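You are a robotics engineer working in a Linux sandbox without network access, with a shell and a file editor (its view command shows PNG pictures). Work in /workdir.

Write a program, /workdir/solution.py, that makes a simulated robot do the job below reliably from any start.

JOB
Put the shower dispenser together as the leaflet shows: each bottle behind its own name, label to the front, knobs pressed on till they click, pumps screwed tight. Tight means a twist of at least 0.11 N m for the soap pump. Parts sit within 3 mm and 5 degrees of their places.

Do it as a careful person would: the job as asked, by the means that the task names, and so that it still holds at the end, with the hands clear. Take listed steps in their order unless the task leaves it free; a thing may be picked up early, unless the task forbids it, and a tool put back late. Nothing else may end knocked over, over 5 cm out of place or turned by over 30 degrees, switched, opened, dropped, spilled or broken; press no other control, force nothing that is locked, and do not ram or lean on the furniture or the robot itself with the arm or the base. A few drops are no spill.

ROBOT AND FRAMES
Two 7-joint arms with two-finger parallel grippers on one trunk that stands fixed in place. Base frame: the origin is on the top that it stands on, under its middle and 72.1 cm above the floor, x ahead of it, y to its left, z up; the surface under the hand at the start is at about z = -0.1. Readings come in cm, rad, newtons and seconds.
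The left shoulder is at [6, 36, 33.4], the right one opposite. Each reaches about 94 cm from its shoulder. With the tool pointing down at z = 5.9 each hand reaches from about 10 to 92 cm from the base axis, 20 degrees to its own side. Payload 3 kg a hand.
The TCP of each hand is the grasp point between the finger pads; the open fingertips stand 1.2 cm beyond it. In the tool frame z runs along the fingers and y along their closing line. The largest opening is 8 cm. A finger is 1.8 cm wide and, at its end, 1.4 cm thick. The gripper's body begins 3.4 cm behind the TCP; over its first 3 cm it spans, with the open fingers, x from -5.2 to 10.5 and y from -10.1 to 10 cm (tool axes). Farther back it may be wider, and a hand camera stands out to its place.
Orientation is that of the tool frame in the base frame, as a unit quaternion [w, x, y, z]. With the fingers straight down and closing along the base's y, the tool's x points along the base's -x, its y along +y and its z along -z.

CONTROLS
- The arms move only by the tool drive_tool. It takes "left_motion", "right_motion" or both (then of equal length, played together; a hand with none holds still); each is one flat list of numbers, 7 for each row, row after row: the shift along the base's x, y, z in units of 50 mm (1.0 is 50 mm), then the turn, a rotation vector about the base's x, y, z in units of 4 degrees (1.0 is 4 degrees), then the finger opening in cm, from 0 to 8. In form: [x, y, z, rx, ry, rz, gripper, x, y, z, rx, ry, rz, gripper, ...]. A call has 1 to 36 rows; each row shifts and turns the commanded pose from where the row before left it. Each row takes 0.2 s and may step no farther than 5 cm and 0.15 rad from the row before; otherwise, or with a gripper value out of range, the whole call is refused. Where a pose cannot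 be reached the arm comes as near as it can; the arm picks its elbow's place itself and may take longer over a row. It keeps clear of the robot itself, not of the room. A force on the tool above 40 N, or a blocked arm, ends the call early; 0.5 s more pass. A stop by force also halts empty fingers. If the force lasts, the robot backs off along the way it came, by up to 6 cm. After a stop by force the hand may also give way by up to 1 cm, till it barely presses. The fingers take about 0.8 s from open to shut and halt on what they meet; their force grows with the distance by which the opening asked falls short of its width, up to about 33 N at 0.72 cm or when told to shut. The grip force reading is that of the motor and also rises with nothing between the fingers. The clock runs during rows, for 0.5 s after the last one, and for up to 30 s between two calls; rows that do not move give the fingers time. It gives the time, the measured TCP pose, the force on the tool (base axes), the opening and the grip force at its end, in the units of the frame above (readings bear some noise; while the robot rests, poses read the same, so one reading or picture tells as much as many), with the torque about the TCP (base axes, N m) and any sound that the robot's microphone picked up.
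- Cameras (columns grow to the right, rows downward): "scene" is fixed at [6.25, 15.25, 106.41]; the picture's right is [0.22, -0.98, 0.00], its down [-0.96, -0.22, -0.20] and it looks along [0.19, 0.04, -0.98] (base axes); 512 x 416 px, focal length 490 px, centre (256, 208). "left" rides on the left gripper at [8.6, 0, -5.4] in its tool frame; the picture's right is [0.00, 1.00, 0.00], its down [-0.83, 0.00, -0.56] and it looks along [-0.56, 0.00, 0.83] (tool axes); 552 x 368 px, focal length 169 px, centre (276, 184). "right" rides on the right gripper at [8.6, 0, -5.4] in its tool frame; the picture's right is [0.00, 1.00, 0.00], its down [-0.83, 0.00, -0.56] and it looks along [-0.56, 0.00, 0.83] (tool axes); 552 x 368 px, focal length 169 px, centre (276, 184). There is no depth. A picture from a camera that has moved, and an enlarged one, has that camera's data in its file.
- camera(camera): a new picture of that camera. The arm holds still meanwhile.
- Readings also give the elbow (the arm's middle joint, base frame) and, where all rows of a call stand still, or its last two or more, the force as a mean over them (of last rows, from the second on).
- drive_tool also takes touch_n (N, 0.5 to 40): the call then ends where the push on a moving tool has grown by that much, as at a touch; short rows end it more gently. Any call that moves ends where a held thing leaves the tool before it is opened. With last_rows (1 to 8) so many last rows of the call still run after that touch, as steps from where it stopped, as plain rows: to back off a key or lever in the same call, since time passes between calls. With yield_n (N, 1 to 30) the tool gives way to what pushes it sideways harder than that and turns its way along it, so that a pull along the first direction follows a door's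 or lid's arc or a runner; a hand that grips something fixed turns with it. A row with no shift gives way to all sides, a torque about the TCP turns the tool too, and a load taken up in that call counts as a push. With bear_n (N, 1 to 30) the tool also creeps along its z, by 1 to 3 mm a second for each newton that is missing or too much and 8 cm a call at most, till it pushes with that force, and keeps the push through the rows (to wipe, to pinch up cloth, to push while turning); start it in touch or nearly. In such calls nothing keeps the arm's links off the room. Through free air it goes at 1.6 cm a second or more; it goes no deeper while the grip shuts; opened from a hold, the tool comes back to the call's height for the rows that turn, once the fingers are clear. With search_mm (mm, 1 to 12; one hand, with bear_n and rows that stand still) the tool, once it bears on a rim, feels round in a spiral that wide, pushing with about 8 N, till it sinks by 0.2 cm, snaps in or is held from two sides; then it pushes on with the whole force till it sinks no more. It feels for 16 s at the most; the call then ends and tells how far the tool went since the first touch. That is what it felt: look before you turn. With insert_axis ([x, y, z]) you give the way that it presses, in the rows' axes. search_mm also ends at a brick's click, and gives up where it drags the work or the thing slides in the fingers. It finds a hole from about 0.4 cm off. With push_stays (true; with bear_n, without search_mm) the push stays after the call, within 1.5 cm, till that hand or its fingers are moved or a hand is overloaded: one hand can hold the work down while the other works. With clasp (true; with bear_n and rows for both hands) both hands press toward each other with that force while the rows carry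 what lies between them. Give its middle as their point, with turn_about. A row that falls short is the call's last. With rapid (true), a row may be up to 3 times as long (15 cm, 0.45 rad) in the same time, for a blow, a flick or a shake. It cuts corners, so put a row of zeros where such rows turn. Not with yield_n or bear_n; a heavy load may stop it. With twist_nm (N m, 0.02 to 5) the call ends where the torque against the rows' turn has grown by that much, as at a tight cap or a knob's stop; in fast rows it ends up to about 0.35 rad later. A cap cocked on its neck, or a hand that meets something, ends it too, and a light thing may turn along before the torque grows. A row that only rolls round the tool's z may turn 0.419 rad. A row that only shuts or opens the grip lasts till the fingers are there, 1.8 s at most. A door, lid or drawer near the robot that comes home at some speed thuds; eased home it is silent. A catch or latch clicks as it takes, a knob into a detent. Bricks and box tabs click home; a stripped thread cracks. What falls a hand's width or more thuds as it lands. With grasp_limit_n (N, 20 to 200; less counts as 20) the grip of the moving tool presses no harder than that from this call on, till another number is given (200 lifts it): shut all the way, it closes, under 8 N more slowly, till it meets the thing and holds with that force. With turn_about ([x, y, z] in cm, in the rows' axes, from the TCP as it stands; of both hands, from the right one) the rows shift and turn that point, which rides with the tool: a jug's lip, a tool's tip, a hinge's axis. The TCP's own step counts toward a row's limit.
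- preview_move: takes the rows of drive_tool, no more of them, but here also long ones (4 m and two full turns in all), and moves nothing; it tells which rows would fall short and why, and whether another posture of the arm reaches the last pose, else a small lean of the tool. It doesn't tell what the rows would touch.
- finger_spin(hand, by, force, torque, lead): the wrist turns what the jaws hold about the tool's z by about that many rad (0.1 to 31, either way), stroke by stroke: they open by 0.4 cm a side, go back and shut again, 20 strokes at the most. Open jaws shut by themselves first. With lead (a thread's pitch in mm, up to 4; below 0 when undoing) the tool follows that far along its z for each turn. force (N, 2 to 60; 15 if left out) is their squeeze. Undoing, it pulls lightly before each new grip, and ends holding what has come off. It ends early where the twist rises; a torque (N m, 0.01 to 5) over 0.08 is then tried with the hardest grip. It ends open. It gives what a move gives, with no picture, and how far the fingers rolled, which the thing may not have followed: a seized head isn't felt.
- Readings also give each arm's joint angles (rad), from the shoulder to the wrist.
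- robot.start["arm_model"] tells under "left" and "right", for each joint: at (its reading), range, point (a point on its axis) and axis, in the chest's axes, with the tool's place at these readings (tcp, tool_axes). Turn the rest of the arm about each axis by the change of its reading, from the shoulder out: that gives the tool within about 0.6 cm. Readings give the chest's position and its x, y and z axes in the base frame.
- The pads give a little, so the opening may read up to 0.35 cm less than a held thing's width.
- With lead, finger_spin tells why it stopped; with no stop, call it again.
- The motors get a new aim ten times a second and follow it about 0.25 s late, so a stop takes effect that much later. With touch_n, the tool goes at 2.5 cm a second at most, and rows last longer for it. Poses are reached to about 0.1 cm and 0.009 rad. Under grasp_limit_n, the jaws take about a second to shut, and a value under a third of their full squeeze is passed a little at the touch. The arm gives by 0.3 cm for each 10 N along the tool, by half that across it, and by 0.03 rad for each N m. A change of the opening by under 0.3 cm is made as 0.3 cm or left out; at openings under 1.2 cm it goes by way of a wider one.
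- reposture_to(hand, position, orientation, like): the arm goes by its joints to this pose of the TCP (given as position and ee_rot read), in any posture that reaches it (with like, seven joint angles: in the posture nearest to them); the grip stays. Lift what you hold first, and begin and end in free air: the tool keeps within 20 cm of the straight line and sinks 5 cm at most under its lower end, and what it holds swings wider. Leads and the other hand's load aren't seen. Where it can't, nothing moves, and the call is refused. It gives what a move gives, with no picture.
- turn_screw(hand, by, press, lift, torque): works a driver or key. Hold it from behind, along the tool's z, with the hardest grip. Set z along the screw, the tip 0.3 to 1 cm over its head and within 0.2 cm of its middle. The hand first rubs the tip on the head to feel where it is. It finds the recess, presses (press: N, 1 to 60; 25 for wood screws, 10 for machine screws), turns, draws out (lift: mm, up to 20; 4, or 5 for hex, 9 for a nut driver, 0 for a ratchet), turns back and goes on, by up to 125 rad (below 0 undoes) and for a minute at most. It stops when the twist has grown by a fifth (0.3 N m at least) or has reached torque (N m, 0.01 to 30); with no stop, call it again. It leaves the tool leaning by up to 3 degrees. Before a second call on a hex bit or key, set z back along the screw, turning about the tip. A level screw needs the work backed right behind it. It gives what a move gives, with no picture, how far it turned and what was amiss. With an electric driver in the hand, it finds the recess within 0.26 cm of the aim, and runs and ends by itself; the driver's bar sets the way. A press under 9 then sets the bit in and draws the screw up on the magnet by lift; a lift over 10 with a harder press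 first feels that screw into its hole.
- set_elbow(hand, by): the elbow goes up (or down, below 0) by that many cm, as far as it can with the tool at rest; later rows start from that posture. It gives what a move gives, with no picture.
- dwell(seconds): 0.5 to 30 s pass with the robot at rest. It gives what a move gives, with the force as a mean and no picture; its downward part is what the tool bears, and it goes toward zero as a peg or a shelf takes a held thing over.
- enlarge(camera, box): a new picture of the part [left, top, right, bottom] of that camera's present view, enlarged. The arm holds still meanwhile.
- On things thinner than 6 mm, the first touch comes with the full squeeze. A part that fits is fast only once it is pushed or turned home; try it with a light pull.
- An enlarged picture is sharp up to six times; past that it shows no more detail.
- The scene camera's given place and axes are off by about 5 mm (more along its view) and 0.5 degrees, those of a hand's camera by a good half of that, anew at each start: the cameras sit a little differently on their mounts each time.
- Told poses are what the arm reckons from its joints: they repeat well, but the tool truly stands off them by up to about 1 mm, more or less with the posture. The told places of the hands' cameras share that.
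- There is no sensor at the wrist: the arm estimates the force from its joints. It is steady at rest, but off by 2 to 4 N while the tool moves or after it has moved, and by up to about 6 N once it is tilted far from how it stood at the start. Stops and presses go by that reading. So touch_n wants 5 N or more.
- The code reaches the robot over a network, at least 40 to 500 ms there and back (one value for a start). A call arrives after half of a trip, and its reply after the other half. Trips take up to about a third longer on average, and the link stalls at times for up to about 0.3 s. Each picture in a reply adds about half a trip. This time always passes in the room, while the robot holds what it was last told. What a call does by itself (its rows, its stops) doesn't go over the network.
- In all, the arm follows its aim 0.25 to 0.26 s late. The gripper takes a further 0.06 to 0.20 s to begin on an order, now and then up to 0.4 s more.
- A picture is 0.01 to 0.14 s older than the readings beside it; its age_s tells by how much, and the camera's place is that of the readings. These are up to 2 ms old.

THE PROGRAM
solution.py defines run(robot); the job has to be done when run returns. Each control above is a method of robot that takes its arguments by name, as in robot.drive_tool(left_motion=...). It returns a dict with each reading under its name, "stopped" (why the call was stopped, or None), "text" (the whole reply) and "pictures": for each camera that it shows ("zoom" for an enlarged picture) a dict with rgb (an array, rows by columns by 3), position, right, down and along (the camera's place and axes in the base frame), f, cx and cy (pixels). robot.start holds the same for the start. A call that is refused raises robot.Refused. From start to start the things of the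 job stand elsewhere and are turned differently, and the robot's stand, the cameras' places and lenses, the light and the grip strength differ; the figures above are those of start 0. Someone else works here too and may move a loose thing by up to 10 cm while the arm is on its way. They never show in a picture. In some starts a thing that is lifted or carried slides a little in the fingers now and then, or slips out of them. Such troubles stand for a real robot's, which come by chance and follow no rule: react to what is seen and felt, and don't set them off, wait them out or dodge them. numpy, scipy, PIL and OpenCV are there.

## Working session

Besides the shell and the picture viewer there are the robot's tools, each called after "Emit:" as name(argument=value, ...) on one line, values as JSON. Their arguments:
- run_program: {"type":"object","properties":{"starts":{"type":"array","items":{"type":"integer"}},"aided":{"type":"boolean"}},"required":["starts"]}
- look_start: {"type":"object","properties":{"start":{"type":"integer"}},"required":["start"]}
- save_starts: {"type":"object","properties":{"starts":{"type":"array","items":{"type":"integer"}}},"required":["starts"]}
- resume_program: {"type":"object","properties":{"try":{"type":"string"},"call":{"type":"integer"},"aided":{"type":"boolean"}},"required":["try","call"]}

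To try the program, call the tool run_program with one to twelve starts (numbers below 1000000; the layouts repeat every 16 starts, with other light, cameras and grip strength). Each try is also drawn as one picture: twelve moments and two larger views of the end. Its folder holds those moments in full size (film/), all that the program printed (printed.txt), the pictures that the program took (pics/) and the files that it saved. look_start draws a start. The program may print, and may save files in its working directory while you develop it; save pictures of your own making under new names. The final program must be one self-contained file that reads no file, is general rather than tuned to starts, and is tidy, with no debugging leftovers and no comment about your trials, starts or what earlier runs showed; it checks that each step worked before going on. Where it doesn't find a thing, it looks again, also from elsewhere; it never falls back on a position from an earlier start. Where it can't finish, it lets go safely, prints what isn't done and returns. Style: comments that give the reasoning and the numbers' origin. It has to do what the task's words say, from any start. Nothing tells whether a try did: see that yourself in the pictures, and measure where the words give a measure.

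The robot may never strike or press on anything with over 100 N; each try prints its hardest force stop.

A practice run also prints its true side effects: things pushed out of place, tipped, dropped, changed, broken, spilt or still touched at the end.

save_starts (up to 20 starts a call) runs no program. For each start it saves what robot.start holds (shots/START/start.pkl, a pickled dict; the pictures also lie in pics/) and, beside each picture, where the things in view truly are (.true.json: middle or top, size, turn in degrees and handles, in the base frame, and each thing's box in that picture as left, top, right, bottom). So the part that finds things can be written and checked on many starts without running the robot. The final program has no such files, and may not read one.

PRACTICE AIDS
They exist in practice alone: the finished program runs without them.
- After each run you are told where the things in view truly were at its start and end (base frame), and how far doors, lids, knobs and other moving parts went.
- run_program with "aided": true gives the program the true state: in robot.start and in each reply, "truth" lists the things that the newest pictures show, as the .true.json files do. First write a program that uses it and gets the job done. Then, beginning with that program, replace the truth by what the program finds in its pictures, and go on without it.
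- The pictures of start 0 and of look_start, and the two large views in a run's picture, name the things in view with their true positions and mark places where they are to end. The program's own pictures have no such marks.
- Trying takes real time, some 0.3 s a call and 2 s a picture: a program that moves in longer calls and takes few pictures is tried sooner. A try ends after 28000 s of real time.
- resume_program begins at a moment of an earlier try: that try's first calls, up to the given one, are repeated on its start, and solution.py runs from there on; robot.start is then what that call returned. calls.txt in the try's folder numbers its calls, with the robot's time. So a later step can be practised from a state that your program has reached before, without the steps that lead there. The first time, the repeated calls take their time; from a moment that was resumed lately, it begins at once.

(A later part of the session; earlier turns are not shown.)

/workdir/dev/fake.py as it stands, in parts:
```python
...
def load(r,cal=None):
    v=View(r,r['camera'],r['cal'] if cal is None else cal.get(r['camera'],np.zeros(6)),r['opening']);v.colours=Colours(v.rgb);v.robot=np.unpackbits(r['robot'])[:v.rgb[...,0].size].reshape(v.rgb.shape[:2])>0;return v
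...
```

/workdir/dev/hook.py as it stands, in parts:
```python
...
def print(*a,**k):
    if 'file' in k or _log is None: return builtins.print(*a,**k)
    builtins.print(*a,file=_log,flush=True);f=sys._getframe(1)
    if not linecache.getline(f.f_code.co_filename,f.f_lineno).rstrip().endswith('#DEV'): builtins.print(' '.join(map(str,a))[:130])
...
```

View /tmp/m.png

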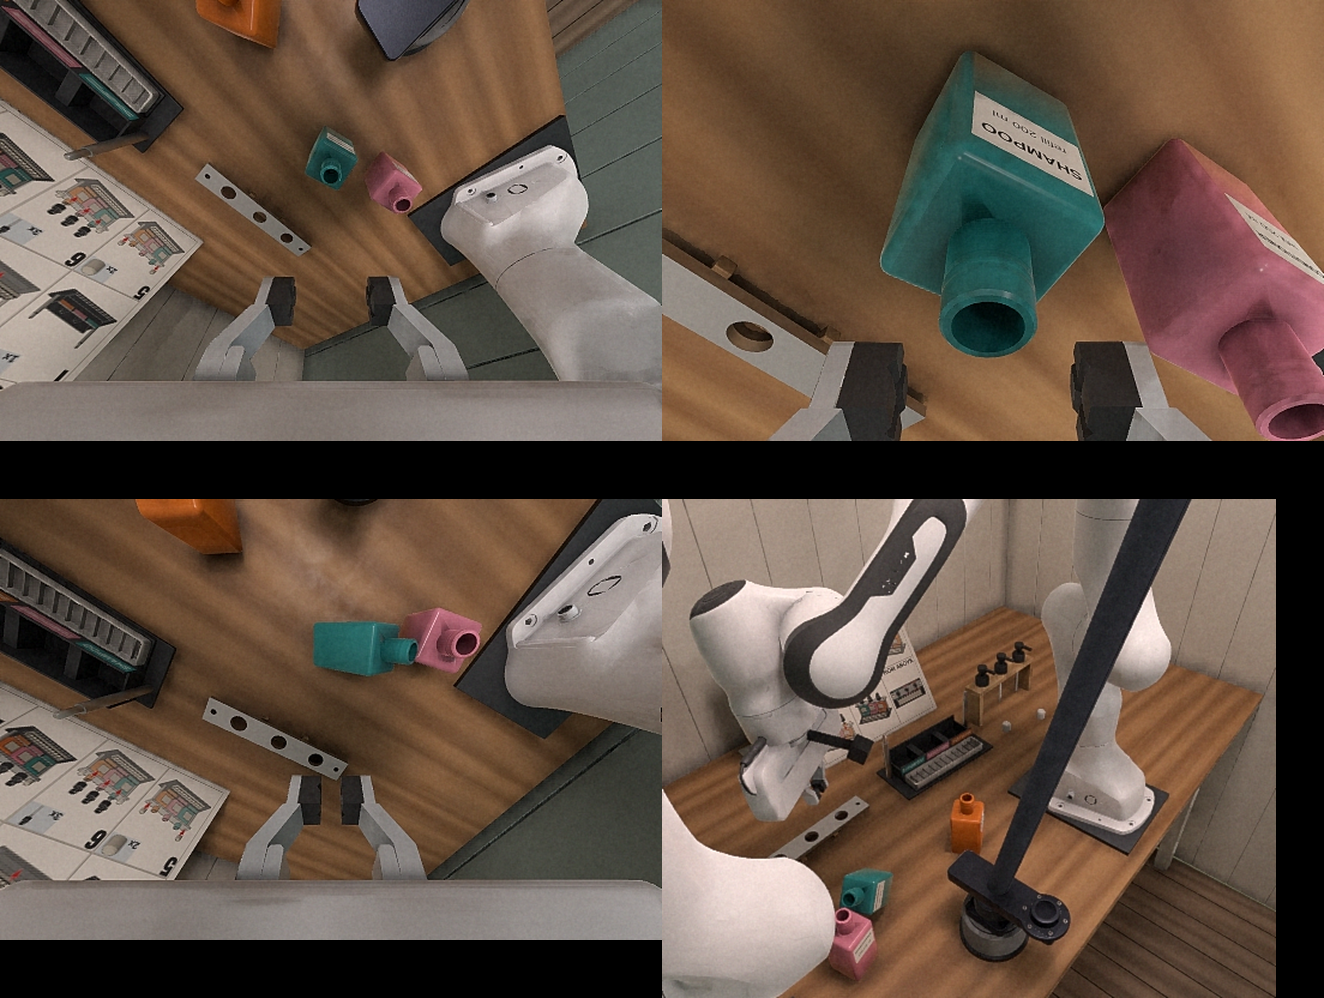

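```bash
cd /workdir
cat > dev/slips.sh <<'EOF'
#!/bin/bash
for f in "$@"; do grep -A2 "left the tool" $f/trace.txt | grep -v "^--" | sed -e 's/ F \[.*stopped/ stopped/' -e 's/: the held thing.*heard/ heard/' -e 's/: the held thing.*//' | grep "stopped\|TRUTH" | cut -c1-190 | sed "s|^|${f#runs/} |"; done
EOF
chmod +x dev/slips.sh; dev/slips.sh runs/02[4-8]*; grep -h "^   grip" runs/02[4-8]*/log.txt | awk '{gsub(/[\[\]]/," "); if (($2>0.15||$2<-0.15||$4>0.2||$4<-0.2||$6>1.5||$6<-1.5|| $8<0.55)) print}' | head -20
```

```text
025_start8 437 697.7 drive_tool {'right_motion': ([0.0, 0.0, 10.85, 0.0, 0.0, 0.0], 11, 0.0)} -> [39.05, -9.83, 25.65] stopped in row 11 (right hand)
025_start8    TRUTH dispenser caddy [37.3, -9.9, 6.0] -56.0 0
025_start8    TRUTH drip dish [34.9, -11.4, 1.5] 124.0 0
027_start10 71 128.1 drive_tool {'right_motion': ([-0.87, 0.02, 18.62, -2.19, -27.03, 8.7], 8, 0.0)} -> [22.84, -48.96, 14.7] stopped in row 6 (right hand)
027_start5 78 120.3 drive_tool {'right_motion': ([0.04, 0.0, -15.45, -0.02, 0.08, 0.17], 7, 0.0), 'touch_n': 12.0} -> [53.21, -60.75, 10.63] stopped in row 4 (right hand)
027_start5 151 237.2 drive_tool {'right_motion': ([0.06, 0.02, 15.59, 0.07, -0.09, -0.5], 7, 0.0)} -> [52.64, -58.9, 19.04] stopped in row 7 (right hand)
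027_start9 235 467.3 drive_tool {'left_motion': ([-0.06, 0.01, 14.04, -0.07, 0.22, 0.47], 6, 0.0)} -> [-23.6, 10.18, 22.69] stopped in row 4 (left hand)
027_start9    TRUTH conditioner bottle [-25.6, 20.1, 2.3] 140.0 91
028_start10 51 94.5 drive_tool {'right_motion': ([0.0, 0.0, 1.57, 0.0, 0.0, 0.0], 2, 0.0), 'touch_n': 12.0} -> [18.34, -51.25, 2.76] stopped in row 2 (right hand)
028_start10 99 209.1 drive_tool {'right_motion': ([8.4, -10.19, 18.54, -12.76, -27.72, 5.92], 10, 0.0)} -> [25.34, -59.86, 18.19] stopped in row 9 (right hand)
028_start10    TRUTH drip dish [28.8, -51.9, 0.0] -119.0 0
028_start6 68 122.9 drive_tool {'right_motion': ([2.78, -2.93, 4.16, -8.5, -5.27, 20.04], 4, 0.0)} -> [28.6, -44.59, 7.43] stopped in row 4 (right hand)
028_start6 90 174.8 drive_tool {'right_motion': ([-6.19, -20.6, 1.67, -19.54, 12.21, 23.35], 9, 0.0)} -> [22.11, -59.13, 4.34] stopped in row 6 (right hand)
028_start6    TRUTH drip dish [23.8, -54.8, 0.5] -45.0 0
028_start7 171 362.1 drive_tool {'right_motion': ([-0.07, 0.01, 13.95, 0.05, -0.11, 0.1], 6, 0.0)} -> [18.03, 6.3, 20.53] stopped in row 4 (right hand)
028_start7    TRUTH shampoo bottle [17.6, 10.2, 4.9] -64.0 46
028_start7    TRUTH conditioner bottle [13.2, 17.0, 5.1] -80.0 0
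   grip  -0.16 -0.03 -0.05   -0.18  0.35 -0.4   0.82
   grip  -0.03  0.03  0.03   -0.1  -1.61 -0.    0.8
   grip  -0.12 -0.   -0.02   0.19 1.7  0.26  0.78
   grip   0.05 -0.03 -0.01    0.07 -1.58  0.    0.84
   grip   0.07 -0.02 -0.24    0.28  1.73 -0.    0.84
   grip  -0.14 -0.01  0.04    0.1  -1.93  0.95  0.7
   grip   0.07  0.03 -0.01    0.07  2.19 -0.86  0.84
   grip  0.05 0.07 0.07    0.1  -1.55  0.    0.86
   grip   0.05 -0.01  0.05    0.05 -3.12 -0.08  0.85
   grip  -0.05 -0.03  0.01   -0.09  1.65 -0.28  0.76
   grip   0.09 -0.03  0.01   0.63 3.24 0.16  0.55
   grip  -0.2  -0.1   0.19    0.99 -0.21  0.43  0.82
   grip  -0.19 -0.02  0.22    0.19 -0.35  0.18  0.81
   grip  -0.01 -0.01  0.01    0.01  1.7  -0.02  0.74
   grip  -0.09 -0.06  0.07    0.56  2.81 -0.35  0.72
   grip  -0.16  0.05  0.12   -0.72  5.31 -0.2   0.77
   grip   0.22  0.03 -0.      0.34  0.16 -0.44  0.8
   grip   0.01  0.04 -0.03    0.15 -1.84  0.19  0.74
   grip  -0.17  0.04  0.1     0.02  0.54 -0.3   0.8
   grip  -0.02 -0.02  0.26    1.56  0.07 -0.13  0.73
```

```bash
cd /workdir; cat src/50_find.py; sed -n 1,153p src/10_basics.py
```

```text
# ---------------------------------------------------------------------------
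# Finding things by colour and outline
# ---------------------------------------------------------------------------

# Hues as (log red/green, log green/blue). Taken against the wooden top they hardly change with
# the light or the camera.
WOOD_HUE = np.array([0.34, 0.44])
HUES = {"wood": (0, 0), "grey": (-0.27, -0.33), "teal": (-0.85, -0.33), "pink": (0.22, -0.45), "orange": (0.3, 0.12)}
BOTTLE_NAMES = {"teal": "shampoo", "pink": "conditioner", "orange": "body wash"}     # plates and bottles match
TABLE_WIDE, TABLE_DEEP = 152, 83


class Colours:
    """How much each pixel of a picture looks like wood, a bottle, a pale part or a dark one (0 to 1)."""

    def __init__(self, rgb):
        logs = np.log(cv2.GaussianBlur(rgb.astype(np.float32), (0, 0), 0.8) + 4)
        light, hue = logs.mean(2), logs[..., :2] - logs[..., 1:]
        wood_hue, wood_light = WOOD_HUE, np.median(light)
        for within in (0.17, 0.08):
            wood = np.linalg.norm(hue[::3, ::3] - wood_hue, axis=2) < within
            if wood.mean() > 0.03:
                wood_hue, wood_light = np.median(hue[::3, ::3][wood], 0), np.median(light[::3, ::3][wood])
        away = np.array([np.sum((hue - np.float32(wood_hue + h)) ** 2, 2) for h in HUES.values()])
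        odds = np.exp((away.min(0) - away) / 0.02)
        self.maps = dict(zip(HUES, odds / odds.sum(0)))
        light = light - wood_light
        self.maps["pale"] = self.maps["grey"] * np.clip((light + 0.4) / 0.3, 0, 1)
        # Near black the hue is mostly noise and reflection.
        self.maps["dark"] = np.maximum(self.maps["grey"] * np.clip((0.2 - light) / 0.3, 0, 1),
                                       np.clip((-0.8 - light) / 0.3, 0, 1))
        self.maps["print"] = 1 - self.maps["wood"]

    def __getitem__(self, name):
        return self.maps[name]


class Thing:
    """Something on the table. pose is None as long as it isn't known where it is."""

    def __init__(self, name, shape, colour, rests, period=2 * np.pi):
        self.name, self.shape, self.colour = name, shape, colour
        self.rests = rests          # the ways it can lie on the table, the usual one first
        self.period = period        # the turn about its z after which its outline is the same
        self.pose = None
        self.last_seen = None       # where to begin looking for it
        self.bearers = []           # things that it stands in or on, which don't hide it

    @property
    def middle(self):
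        return apply(self.pose, self.shape.middle)

    def lose(self):
        if self.pose is not None:
            self.pose, self.last_seen = None, self.middle

    def corners(self):
        return apply(self.pose, self.shape.corners)


def outline(shape, to_pixels, size):
    """The shape's filled outline, as far as it has the part's colour."""
    mask = np.zeros(size, np.uint8)
    for index, solid in enumerate(shape.solids[:4] if shape is PUMP else shape.solids):
        corners = np.clip(to_pixels(solid) * 8, -1e5, 1e5).round().astype(np.int32)
        is_hole = shape is BAR and index > 0
        cv2.fillConvexPoly(mask, cv2.convexHull(corners), int(not is_hole), shift=3)
    return mask


def rim_around(mask, width):
    width = max(2, int(round(width)))
    grown = cv2.dilate(mask, cv2.getStructuringElement(cv2.MORPH_ELLIPSE, (2 * width + 1,) * 2))
    return grown - mask


def covered(view, placed):
    """The pixels that these (shape, pose) pairs take up, with a little to spare."""
    mask = np.zeros(view.rgb.shape[:2], np.uint8)
    for shape, pose in placed:
        to_camera = inverse(view.pose) @ pose
        for solid in shape.solids:
            points = apply(to_camera, solid)
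            front, behind = points[points[:, 2] >= 1], points[points[:, 2] < 1]
            if len(front):
                cuts = behind[:, None] + (front - behind[:, None]) \
                    * ((1 - behind[:, None, 2:]) / (front[:, 2:] - behind[:, None, 2:]))
                pixels = view.pixels(np.vstack([front, cuts.reshape(-1, 3)]))
                cv2.fillConvexPoly(mask, cv2.convexHull(np.clip(pixels, -3e4, 3e4).round().astype(np.int32)), 1)
    return cv2.dilate(mask, np.ones((5, 5), np.uint8)) > 0


def robot_pixels(view, fixed, balls):
    """The pixels that show the robot itself."""
    own = [(PALM, view.tool), *view.fingers()] if view.opening is not None else []
    mask = covered(view, fixed + own).astype(np.uint8)
    for centre, radius in zip(apply(inverse(view.pose), balls[0]), balls[1]):
        if centre[2] > radius + 2:
            # Off the picture's middle a ball's image is drawn out.
            size = (radius + 0.7) * view.f * np.linalg.norm(centre) / centre[2] ** 2
            cv2.circle(mask, tuple(int(v) for v in view.pixels(centre)), int(size), 1, -1)
    return mask > 0


def likeness(view, thing, pose, hidden):
    """The thing's colour inside its outline less that around it, and the share of it that is in sight."""
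    middle = apply(inverse(view.pose) @ pose, thing.shape.middle)
    corners = view.project(apply(pose, thing.shape.corners))
    if middle[2] < 2:
        return 0.0, 0.0
    width = 0.5 * view.f / middle[2]
    low = np.maximum(corners.min(0) - width - 3, -view.size)
    high = np.minimum(corners.max(0) + width + 3, 2 * view.size)
    if np.any(high - low < 3):
        return 0.0, 0.0
    step = max(1.0, width / 4)
    grid = np.dstack(np.meshgrid(np.arange(low[0], high[0], step), np.arange(low[1], high[1], step)))
    inside = outline(thing.shape, lambda solid: (view.project(apply(pose, solid)) - low) / step, grid.shape[:2])
    seen = view.contains(grid, 0) & (sample(hidden.astype(np.uint8), grid) == 0)
    colour = sample(view.colours[thing.colour], grid)
    within, around = colour[(inside > 0) & seen], colour[(rim_around(inside, width / step) > 0) & seen]
    if len(within) < 6:
        return 0.0, 0.0
    return float(within.mean() - around.sum() / (len(around) + 1)), len(within) / inside.sum()


def search_view(view, thing, rest, level, hidden, headings=None):
    """(score, pose) wherever the thing's outline, lying this way on the table, matches its colour."""
    shape = thing.shape
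    body = apply(rest, np.vstack(shape.solids[:4]) if shape is PUMP else shape.corners)
    z = level + (0 if shape in (CADDY, LEAFLET) else (body[:, 2].min() + body[:, 2].max()) / 2)
    size = np.linalg.norm(body[:, :2], axis=1).max()
    cell = float(np.clip(size / 22, 0.2, 1.0))
    if headings is None:
        period = thing.period if tilt(rest) < 0.1 else 2 * np.pi
        headings = np.linspace(0, period, int(np.ceil(period * (4 + size / 3))) or 1, endpoint=False)
    colour = np.where(hidden, np.float32(0.4), view.colours[thing.colour])
    marked = cv2.morphologyEx((colour > 0.6).astype(np.uint8), cv2.MORPH_OPEN, np.ones((3, 3), np.uint8))
    spots = view.on_level(np.argwhere(marked)[::2, ::-1], z)
    eye = view.pose[:3, 3]
    spots = spots[np.linalg.norm(spots - eye, axis=1) < 2.6 * (eye[2] - z)]
    # The outline changes with the direction of sight, so it is drawn anew for each tile of the table.
    tile = max(8, size)
    tiles, counts = np.unique(np.round(spots[:, :2] / tile), axis=0, return_counts=True)
    found = []
    for x, y in tiles[counts >= 3] * tile:
        def flatten(points):
            return ((eye + (points - eye) * (z - eye[2]) / np.minimum(points[:, 2:] - eye[2], -3))[:, :2]
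                    - (x, y)) / cell

        poses = [shift(x, y, level) @ spin(z=angle) @ rest for angle in headings]
        half = int(min(max(np.abs(flatten(apply(pose @ inverse(rest), body))).max() for pose in poses) + 5, 70))
        reach = int((tile / 2 + 2) / cell) + 2      # the tiles overlap, lest a match fall between them
        steps = np.arange(-half - reach, half + reach + 1) * cell
        pixels = view.project(np.stack(np.broadcast_arrays(x + steps, y + steps[:, None], z), 2))
        patch = np.where(view.contains(pixels, 0), sample(colour, pixels), np.float32(0.4))
        scores = []
        for pose in poses:
            inside = outline(shape, lambda solid: flatten(apply(pose, solid)) + half, (2 * half + 1,) * 2)
            around = rim_around(inside, 0.7 / cell)
            pattern = np.float32(inside / max(inside.sum(), 1) - around / max(around.sum(), 1))
            scores.append(cv2.matchTemplate(patch, pattern, cv2.TM_CCORR))
        best, which = np.max(scores, 0), np.argmax(scores, 0)
        for row, column in np.argwhere((best == ndimage.maximum_filter(best, 11)) & (best > 0.3)):
            if 0 < row < 2 * reach and 0 < column < 2 * reach:
                found.append((best[row, column],
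                              shift((column - reach) * cell, (row - reach) * cell) @ poses[which[row, column]]))
    return found


def distinct(found, count):
    """The best few of these (score, pose) pairs, without near repeats."""
    kept = []
    for score, pose in sorted(found, key=lambda entry: -entry[0]):
        if len(kept) < count and all(apart(pose, other) > 0.8 or angle_between(pose, other) > 0.3 for _, other in kept):
            kept.append((score, pose))
    return kept


def find_table(views):
    """The table's pose (origin in the middle of its far edge, x into the wall there) and its width."""
    span = np.arange(-150, 150.0)
    evidence = np.zeros((2, len(span), len(span)), np.float32)
    for view in views:
        pixels = view.project(np.stack(np.broadcast_arrays(span[:, None], span, 0), 2))
        seen = view.contains(pixels) & (sample(view.robot.astype(np.uint8), pixels) == 0)
        evidence = np.maximum(evidence, [seen * sample(view.colours["wood"], pixels), seen])
    wood = ndimage.binary_opening(evidence[0] > 0.6, iterations=2).astype(np.float32)
    vote = np.float32(wood - 0.7 * evidence[1] * (1 - wood))
    trials = []
    for degrees in np.arange(-80, 80.1, 0.5):
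        matrix = cv2.getRotationMatrix2D((150, 150), -degrees, 1)
        totals = [cv2.integral(cv2.warpAffine(layer, matrix, wood.shape)) for layer in (wood, vote)]
        # Sums over everything short of a far edge (rows) and between two side edges (columns).
        woods, votes = (total[:, TABLE_WIDE:] - total[:, :-TABLE_WIDE] for total in totals)
        # The floor is wooden too, so wood may go on at the near edge, but not into the walls.
        score = votes[TABLE_DEEP:] - votes[:-TABLE_DEEP] + 1.5 * (woods[TABLE_DEEP:] - wood.sum())
        trials.append((score.max(), degrees, *np.unravel_index(score.argmax(), score.shape)))
    _, degrees, near, right = max(trials)
    turned = cv2.warpAffine(vote, cv2.getRotationMatrix2D((150, 150), -degrees, 1), wood.shape)
    strips = turned[near:near + TABLE_DEEP, right:right + TABLE_WIDE].sum(0)
    # Each side edge is drawn in over the last strips that aren't clearly wood.
    right, left = right + np.sum(strips[:4] <= 0), right + TABLE_WIDE - np.sum(strips[-4:] <= 0)
    middle = np.array([near + TABLE_DEEP, (left + right) / 2]) + span[0] - 0.5
    return spin(z=rad(degrees)) @ shift(*middle), left - right


import contextlib
import copy
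import itertools

import cv2
import numpy as np
from scipy import ndimage
from scipy.sparse.csgraph import dijkstra
from scipy.spatial import ConvexHull
from scipy.spatial.transform import Rotation

# ---------------------------------------------------------------------------
# Poses: 4 x 4 matrices, in cm
# ---------------------------------------------------------------------------

HANDS = ("left", "right")
UP = np.array([0.0, 0.0, 1.0])
rad = np.radians


def turn(vector):
    return cv2.Rodrigues(np.asarray(vector, float))[0]


def turn_vector(matrix):
    return Rotation.from_matrix(matrix).as_rotvec()


def frame(place=(0, 0, 0), axes=np.eye(3)):
    pose = np.eye(4)
    pose[:3, :3], pose[:3, 3] = axes, place
    return pose


def shift(x=0.0, y=0.0, z=0.0):
    return frame((x, y, z))


def spin(x=0.0, y=0.0, z=0.0):
    return frame(axes=turn((x, y, z)))


def nudge(six):
    return frame(six[:3], turn(six[3:]))


def inverse(pose):
    return frame(-pose[:3, :3].T @ pose[:3, 3], pose[:3, :3].T)


def apply(pose, points):
    return np.asarray(points, float) @ pose[:3, :3].T + pose[:3, 3]


def unit(vector):
    return vector / np.maximum(np.linalg.norm(vector, axis=-1, keepdims=True), 1e-9)


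def wrap(angle, period=2 * np.pi):
    return (angle + period / 2) % period - period / 2


def heading(pose):
    return np.arctan2(pose[1, 0], pose[0, 0])


def tilt(pose):
    return np.arccos(np.clip(pose[2, 2], -1, 1))


def apart(one, other):
    return np.linalg.norm(one[:3, 3] - other[:3, 3])


def angle_between(one, other):
    return np.linalg.norm(turn_vector(one[:3, :3] @ other[:3, :3].T))


# ---------------------------------------------------------------------------
# Shapes: unions of convex solids, each given by its corners
# ---------------------------------------------------------------------------

def box(x0, x1, y0, y1, z0, z1):
    return np.array(list(itertools.product((x0, x1), (y0, y1), (z0, z1))), float)


def lathe(profile, x=0.0, y=0.0, sides=28):
    """A round solid, from (radius, height) pairs."""
    angles = np.arange(sides) * 2 * np.pi / sides
    return np.array([(x + r * np.cos(a), y + r * np.sin(a), z) for r, z in profile for a in angles])


def rounded(half_x, half_y, radius, profile):
    """A block with round corners, from (inset, height) pairs."""
    points = []
    for quarter, (sx, sy) in enumerate(((1, 1), (-1, 1), (-1, -1), (1, -1))):
        for a in (quarter + np.linspace(0, 1, 4)) * np.pi / 2:
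            points += [(sx * (half_x - radius) + (radius - inset) * np.cos(a),
                        sy * (half_y - radius) + (radius - inset) * np.sin(a), z) for inset, z in profile]
    return np.array(points)


class Shape:
    """Knows which of its edges show from a given place, and what it hides."""

    def __init__(self, solids, spacing=0.4):
        self.solids = solids
        self.corners = np.vstack(solids)
        self.middle = (self.corners.min(0) + self.corners.max(0)) / 2
        self.radius = np.linalg.norm(self.corners - self.middle, axis=1).max()
        self.planes, ends, shares, faces, weights = [], [], [], [], []
        first = 0
        for solid in solids:
            hull = ConvexHull(solid)
            self.planes.append(np.unique(hull.equations.round(5), axis=0).astype(np.float32))
            for i, (triangle, beside) in enumerate(zip(hull.simplices, hull.neighbors)):
                for k, j in enumerate(beside):
                    normals = hull.equations[[i, j], :3]
                    if j < i or normals[0] @ normals[1] > 0.99999:
                        continue
                    a, b = np.delete(triangle, k)
                    length = np.linalg.norm(solid[a] - solid[b])
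                    count = max(1, round(length / spacing))
                    ends += [(first + a, first + b)] * count
                    shares += list((np.arange(count) + 0.5) / count)
                    faces += [normals] * count
                    weights += [length / count / spacing] * count
            first += len(solid)
        self.ends, self.shares = np.array(ends), np.array(shares)[:, None]
        a, b = self.corners[self.ends.T]
        self.points, self.tangents = a + (b - a) * self.shares, unit(b - a)
        self.faces, self.weights = np.array(faces), np.array(weights)
        self.sharp = np.sum(self.faces[:, 0] * self.faces[:, 1], 1) < 0.5

    def hides(self, eye, points, skin=0.012):
        """Which sight lines from the eye to the points pass through the shape, deeper than skin."""
        hidden = np.zeros(len(points), bool)
        rays = (points - eye).astype(np.float32)
        for planes in self.planes:
            outside = (planes[:, :3] @ eye + planes[:, 3] + skin).astype(np.float32)
            rate = rays @ planes[:, :3].T + np.float32(1e-9)
            crossing = -outside / rate
            enter = np.where(rate < 0, crossing, 0).max(1, initial=0)
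            leave = np.where(rate > 0, crossing, 1).min(1, initial=1)
            hidden |= enter < leave
        return hidden

    def edges_from(self, eye):
        """Indices of the edge points on an outline or on a sharp crease."""
        facing = np.einsum("nkj,nj->nk", self.faces, eye - self.points) > 0
        shown = np.flatnonzero((facing[:, 0] != facing[:, 1]) | (facing.all(1) & self.sharp))
        return shown[~self.hides(eye, self.points[shown])]
```

```bash
cd /workdir; for r in 027_start10 027_start5 028_start10 028_start6; do echo == $r; grep "^take drip\|width\|slipped\|^   grip" runs/$r/log.txt | cut -c1-90 | head -14; done; sed -n '/^47 /,/^53 /p' runs/028_start10/trace.txt | cut -c1-330;  sed -n '/^64 /,/^69 /p;/^87 /,/^91 /p' runs/028_start6/trace.txt | cut -c1-330
```

```text
== 027_start10
take drip dish right 4.66 [-7.00 -1.85 1.80 yaw 180.0 tilt 171.4] [-1.31  0.38 -0.07  2.87
take drip dish left 5.4 [0.00 -1.85 1.80 yaw 180.0 tilt 171.4] [ 1.06  1.32  0.51  0.91 -0
take drip dish right 6.97 [-7.00 -1.85 1.80 yaw 180.0 tilt 180.0] [-1.15  0.34  0.14  2.84
   width 0.23
drip dish: the drip dish slipped out of the fingers
take drip dish left 5.16 [0.00 -1.85 1.80 yaw -0.0 tilt 162.8] [ 1.26  1.27  0.11  0.95  0
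take drip dish right 6.43 [-3.50 -1.85 1.80 yaw -0.0 tilt 180.0] [ 0.22  0.35 -0.37  2.89 
   width 0.23
   grip [ 0.09 -0.01 -0.01] [0.82 0.01 0.32] 0.81
== 027_start5
take drip dish right 2.64 [0.00 1.85 1.80 yaw -0.0 tilt 145.6] [-0.67  0.27 -0.36  2.85  0
   width 0.2
   grip [-0.2  -0.1   0.19] [ 0.99 -0.21  0.43] 0.82
   grip [-0.19 -0.02  0.22] [ 0.19 -0.35  0.18] 0.81
take drip dish right 0.1 [0.00 1.85 1.80 yaw -0.0 tilt 180.0] [-0.47  0.54 -0.    2.27  0.
   width 0.2
   grip [-0.05 -0.03  0.03] [ 0.1   0.64 -0.02] 0.73
drip dish: the drip dish slipped out of the fingers
take drip dish right 0.3 [0.00 1.85 1.80 yaw 180.0 tilt 180.0] [-0.48  0.56 -0.    2.24  0
   width 0.2
   grip [-0.02  0.06  0.  ] [-0.09  0.47  0.18] 0.76
   grip [-0.01 -0.04  0.02] [0.19 0.15 0.03] 0.75
take drip dish right 0.04 [0.00 1.85 1.80 yaw 180.0 tilt 180.0] [-0.47  0.54 -0.    2.27  
   width 0.2
== 028_start10
take drip dish right 7.37 [-7.00 -1.85 1.80 yaw -0.0 tilt 180.0] [-0.33  0.33 -0.19  2.87 
take drip dish right 7.63 [-7.00 -1.85 1.80 yaw 180.0 tilt 180.0] [-1.4   0.33  0.16  2.86
   width 0.23
drip dish: the drip dish slipped out of the fingers
take drip dish right 7.35 [-7.00 -1.85 1.80 yaw -0.0 tilt 180.0] [-0.17  0.34 -0.3   2.89 
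take drip dish right 6.95 [-7.00 -1.85 1.80 yaw 180.0 tilt 180.0] [-1.44  0.34  0.12  2.84
take drip dish right 6.32 [-7.00 -1.85 1.80 yaw -0.0 tilt 180.0] [-0.51  0.34 -0.12  2.84 
take drip dish right 7.8 [-3.50 -1.85 1.80 yaw -0.0 tilt 171.4] [-1.24  0.42  0.04  2.76 -
take drip dish right 7.31 [-7.00 -1.85 1.80 yaw -0.0 tilt 180.0] [-1.3   0.34  0.09  2.84 
take drip dish right 7.79 [-7.00 -1.85 1.80 yaw 180.0 tilt 180.0] [-1.56  0.34  0.27  2.89
   width 0.23
drip dish: the drip dish slipped out of the fingers
take drip dish right 4.55 [-7.00 -1.85 1.80 yaw -0.0 tilt 180.0] [-0.83  0.32  0.12  2.9  
take drip dish right 2.9 [0.00 -1.85 1.80 yaw 180.0 tilt 180.0] [-1.03  0.35 -0.04  2.8  -
== 028_start6
take drip dish left 2.21 [0.00 -1.85 1.80 yaw 180.0 tilt 171.4] [ 1.09  1.26  0.42  0.97 -
take drip dish left 2.72 [0.00 -1.85 1.80 yaw -0.0 tilt 171.4] [ 1.09  1.26  0.42  0.97 -0
take drip dish left 2.88 [3.50 -1.85 1.80 yaw 180.0 tilt 180.0] [ 1.15  1.17  0.29  1.06 -
take drip dish left 3.1 [0.00 -1.85 1.80 yaw 180.0 tilt 162.8] [ 1.2   1.15  0.18  1.18 -0
take drip dish left 3.35 [3.50 -1.85 1.80 yaw -0.0 tilt 180.0] [ 1.25  1.15  0.13  1.06 -0
take drip dish right 4.09 [0.00 -1.85 1.80 yaw -0.0 tilt 180.0] [ 0.18  0.31 -0.1   2.86  
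   width 0.21
drip dish: the drip dish slipped out of the fingers
take drip dish right 3.69 [0.00 1.85 1.80 yaw 180.0 tilt 180.0] [-0.82  0.32  0.02  2.83 -
   width 0.21
drip dish: the drip dish slipped out of the fingers
take drip dish right 2.8 [-3.50 -1.85 1.80 yaw -0.0 tilt 180.0] [-0.95  0.32 -0.08  2.83 -
   width 0.21
   grip [0.03 0.02 0.02] [ 0.17 -0.01 -0.25] 0.81
47 None enlarge {'camera': 'right', 'box': [168, 157, 435, 335]} -> None F None M None w None None 
48 89.9 drive_tool {'right_motion': ([0.03, -0.14, 0.0, -0.12, -0.4, -0.57], 3, 1.7)} -> [18.3, -51.23, 2.76] F [0.1, 1.4, -2.7] M [-0.33, 0.06, 0.01] w 1.68 0.0 
49 91.4 drive_tool {'right_motion': ([0.02, -0.02, -1.61, 0.01, 0.16, -0.09], 4, 1.7), 'touch_n': 7.0} -> [18.37, -51.27, 1.22] F [0.3, 1.3, 0.3] M [-0.28, 0.04, 0.03] w 1.68 0.1 
50 93.0 drive_tool {'right_motion': ([0.0, 0.0, 0.0, 0.0, 0.0, 0.0], 4, 0.0), 'grasp_limit_n': 30.0} -> [18.36, -51.24, 1.19] F [0.6, 1.4, 1.0] M [-0.25, 0.11, 0.07] w 0.23 30.6 
51 94.5 drive_tool {'right_motion': ([0.0, 0.0, 1.57, 0.0, 0.0, 0.0], 2, 0.0), 'touch_n': 12.0} -> [18.34, -51.25, 2.76] F [-0.7, 0.6, -1.3] M [-0.08, -0.16, 0.0] w 0.0 24.0 stopped in row 2 (right hand): the held thing left the tool; the commanded pose is now the measured one
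52 96.2 drive_tool {'right_motion': ([0.0, 0.0, 0.0, 0.0, 0.0, 0.0], 4, 1.0)} -> [18.33, -51.25, 2.76] F [-0.6, 0.7, -1.4] M [-0.09, -0.14, 0.0] w 1.01 0.1 
53 97.6 drive_tool {'right_motion': ([3.3, 1.08, 7.48, -2.46, -9.62, 1.83], 4, 1.0)} -> [21.67, -50.13, 10.2] F [0.6, 0.2, -1.9] M [-0.12, 0.13, -0.13] w 1.01 0.1 
64 116.8 drive_tool {'right_motion': ([-0.08, -0.08, 0.0, -0.03, -0.25, -0.05], 3, 1.7)} -> [25.84, -41.68, 3.24] F [1.1, -0.1, -0.1] M [-0.06, 0.05, 0.08] w 1.65 0.1 
65 118.3 drive_tool {'right_motion': ([-0.04, 0.0, -1.51, -0.03, -0.25, -0.05], 4, 1.7), 'touch_n': 7.0} -> [25.84, -41.71, 1.82] F [-0.1, 0.2, 1.9] M [-0.18, -0.11, 0.02] w 1.65 0.1 
66 120.1 drive_tool {'right_motion': ([0.0, 0.0, 0.0, 0.0, 0.0, 0.0], 4, 0.0), 'grasp_limit_n': 30.0} -> [25.81, -41.72, 1.79] F [-0.3, 0.2, 2.2] M [-0.15, -0.11, 0.01] w 0.21 31.6 
67 121.4 drive_tool {'right_motion': ([0.0, 0.0, 1.48, 0.0, 0.0, 0.0], 2, 0.0), 'touch_n': 12.0} -> [25.81, -41.75, 3.27] F [1.0, -0.5, -1.9] M [-0.05, 0.04, -0.02] w 0.21 32.3 
68 122.9 drive_tool {'right_motion': ([2.78, -2.93, 4.16, -8.5, -5.27, 20.04], 4, 0.0)} -> [28.6, -44.59, 7.43] F [1.3, 0.4, 0.4] M [-0.07, -0.04, -0.1] w 0.0 21.9 stopped in row 4 (right hand): the held thing left the tool; the commanded pose is now the measured one
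69 124.6 drive_tool {'right_motion': ([0.0, 0.0, 0.0, 0.0, 0.0, 0.0], 4, 1.0)} -> [28.62, -44.58, 7.43] F [0.9, 0.7, 0.3] M [-0.09, -0.07, -0.09] w 0.99 0.1 
87 170.0 drive_tool {'right_motion': ([0.01, 0.0, -1.57, -0.1, 0.05, 0.03], 4, 1.7), 'touch_n': 7.0} -> [26.04, -45.95, 1.73] F [1.4, -0.2, 1.0] M [0.1, 0.07, -0.01] w 1.71 0.0 
88 171.7 drive_tool {'right_motion': ([0.0, 0.0, 0.0, 0.0, 0.0, 0.0], 4, 0.0), 'grasp_limit_n': 30.0} -> [26.1, -45.98, 1.73] F [0.0, 0.1, 1.4] M [0.03, -0.08, -0.03] w 0.21 31.7 
89 172.9 drive_tool {'right_motion': ([0.0, 0.0, 1.57, 0.0, 0.0, 0.0], 2, 0.0), 'touch_n': 12.0} -> [26.05, -46.0, 3.24] F [0.3, 0.5, -1.1] M [-0.06, 0.02, -0.08] w 0.21 32.0 
90 174.8 drive_tool {'right_motion': ([-6.19, -20.6, 1.67, -19.54, 12.21, 23.35], 9, 0.0)} -> [22.11, -59.13, 4.34] F [1.0, 2.5, 1.5] M [-0.17, -0.05, 0.07] w 0.0 24.8 stopped in row 6 (right hand): the held thing left the tool; the commanded pose is now the measured one
   TRUTH drip dish [23.8, -54.8, 0.5] -45.0 0
91 176.4 drive_tool {'right_motion': ([0.0, 0.0, 0.0, 0.0, 0.0, 0.0], 4, 1.0)} -> [22.09, -59.11, 4.33] F [1.1, 2.3, 1.5] M [-0.14, -0.08, 0.07] w 0.99 0.0 
```

```bash
cd /workdir; grep -n -B6 "TRUTH leaflet" runs/028_start11/trace.txt | tail -9 | cut -c1-260; grep -h review runs/02[78]*/log.txt | sort -k1 | awk '{print $(NF-2),$(NF-1),$NF}' | tr '\n' ';'; echo; grep -B6 -A6 "third pump is not" runs/028_start15/log.txt | cut -c1-200; python -c "
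import json;print(json.load(open('shots/5/pics/000_scene.true.json'))['things'][2])"
```

```text
13:   TRUTH leaflet [56.0, -23.5, 13.1] -93.0 0
--
173-154 None preview_move {'left_motion': ([-0.03, 0.06, -0.02, 0.05, -0.22, 0.11], 24, 1.7)} -> None F None M None w None None every row is in reach
174-155 262.4 drive_tool {'left_motion': ([0.0, 0.0, 0.0, 0.0, 0.0, 0.0], 1, 1.7)} -> [62.22, 12.39, 20.97] F [-0.7, -0.3, 0.7] M [0.01, -0.1, 0.01] w 1.83 0.0 
175-156 263.6 dwell {'seconds': 0.5} -> [32.99, -44.97, 37.06] F [-0.1, -0.3, -0.8] M [0.01, -0.06, -0.03] w 8.0 0.0 
176-157 None camera {'camera': 'left'} -> None F None M None w None None 
177-158 270.7 drive_tool {'left_motion': ([1.29, -11.13, -7.24, -29.27, 1.89, -11.05], 6, 1.7), 'touch_n': 12.0} -> [63.48, 1.35, 13.69] F [-0.6, -1.1, 1.3] M [0.12, -0.11, 0.0] w 1.83 0.1 
178-159 275.7 drive_tool {'left_motion': ([0.29, -3.98, -10.27, 15.11, 4.43, -0.9], 5, 1.7), 'touch_n': 12.0} -> [63.79, -2.72, 3.4] F [-1.5, 1.1, 1.0] M [-0.09, -0.22, 0.07] w 1.83 0.2 
179:   TRUTH leaflet [55.9, -24.7, 13.1] -93.0 0
the last pose);the last pose);the last pose);the last pose);the last pose);the last pose);the last pose);the last pose);the last pose);the last pose);the last pose);the last pose);the last pose);the last pose);the last pose);the last pose);the last pose);the last pose);the last pose);the last pose);the last pose);the last pose);the last pose);the last pose);bottle 0.23 1.0;bottle 0.23 1.0;pump 0.28 1.0;
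   lag 0.45 turned 12.61
   seat second pump [0.01 0.04 -0.18 yaw 0.2 tilt 0.2] 0.75
checkpoint 9 call 510
take third pump right 0.11 [0.00 0.00 4.00 yaw -90.0 tilt 180.0] [-0.44  0.11 -0.    2.56 -0.    0.47 -0.14]
   legs 2 drift [ 0.02  0.   -0.02 -0.   -0.01  0.    0.  ]
find third pump 0.69 [46.85 -55.17 8.71 yaw -84.2 tilt 0.0]
third pump: the third pump is not where it was
TROUBLE at call 518
checkpoint t518 call 518
take third pump right 0.14 [0.00 0.00 4.00 yaw -90.0 tilt 180.0] [-0.44  0.11  0.    2.56 -0.    0.47 -0.54]
   legs 2 drift [ 0.02 -0.   -0.02  0.   -0.    0.    0.  ]
find third pump 0.71 [46.88 -55.18 8.70 yaw -83.6 tilt 0.0]
   width 2.25
{'name': 'shampoo bottle', 'centre': [14.5, -3.4, 5.8], 'size': [5.2, 5.2, 11.9], 'yaw': -66.0, 'tilt': 0, 'foot_top_z': [-0.1, 11.8], 'box': [223, 261, 250, 292]}
```

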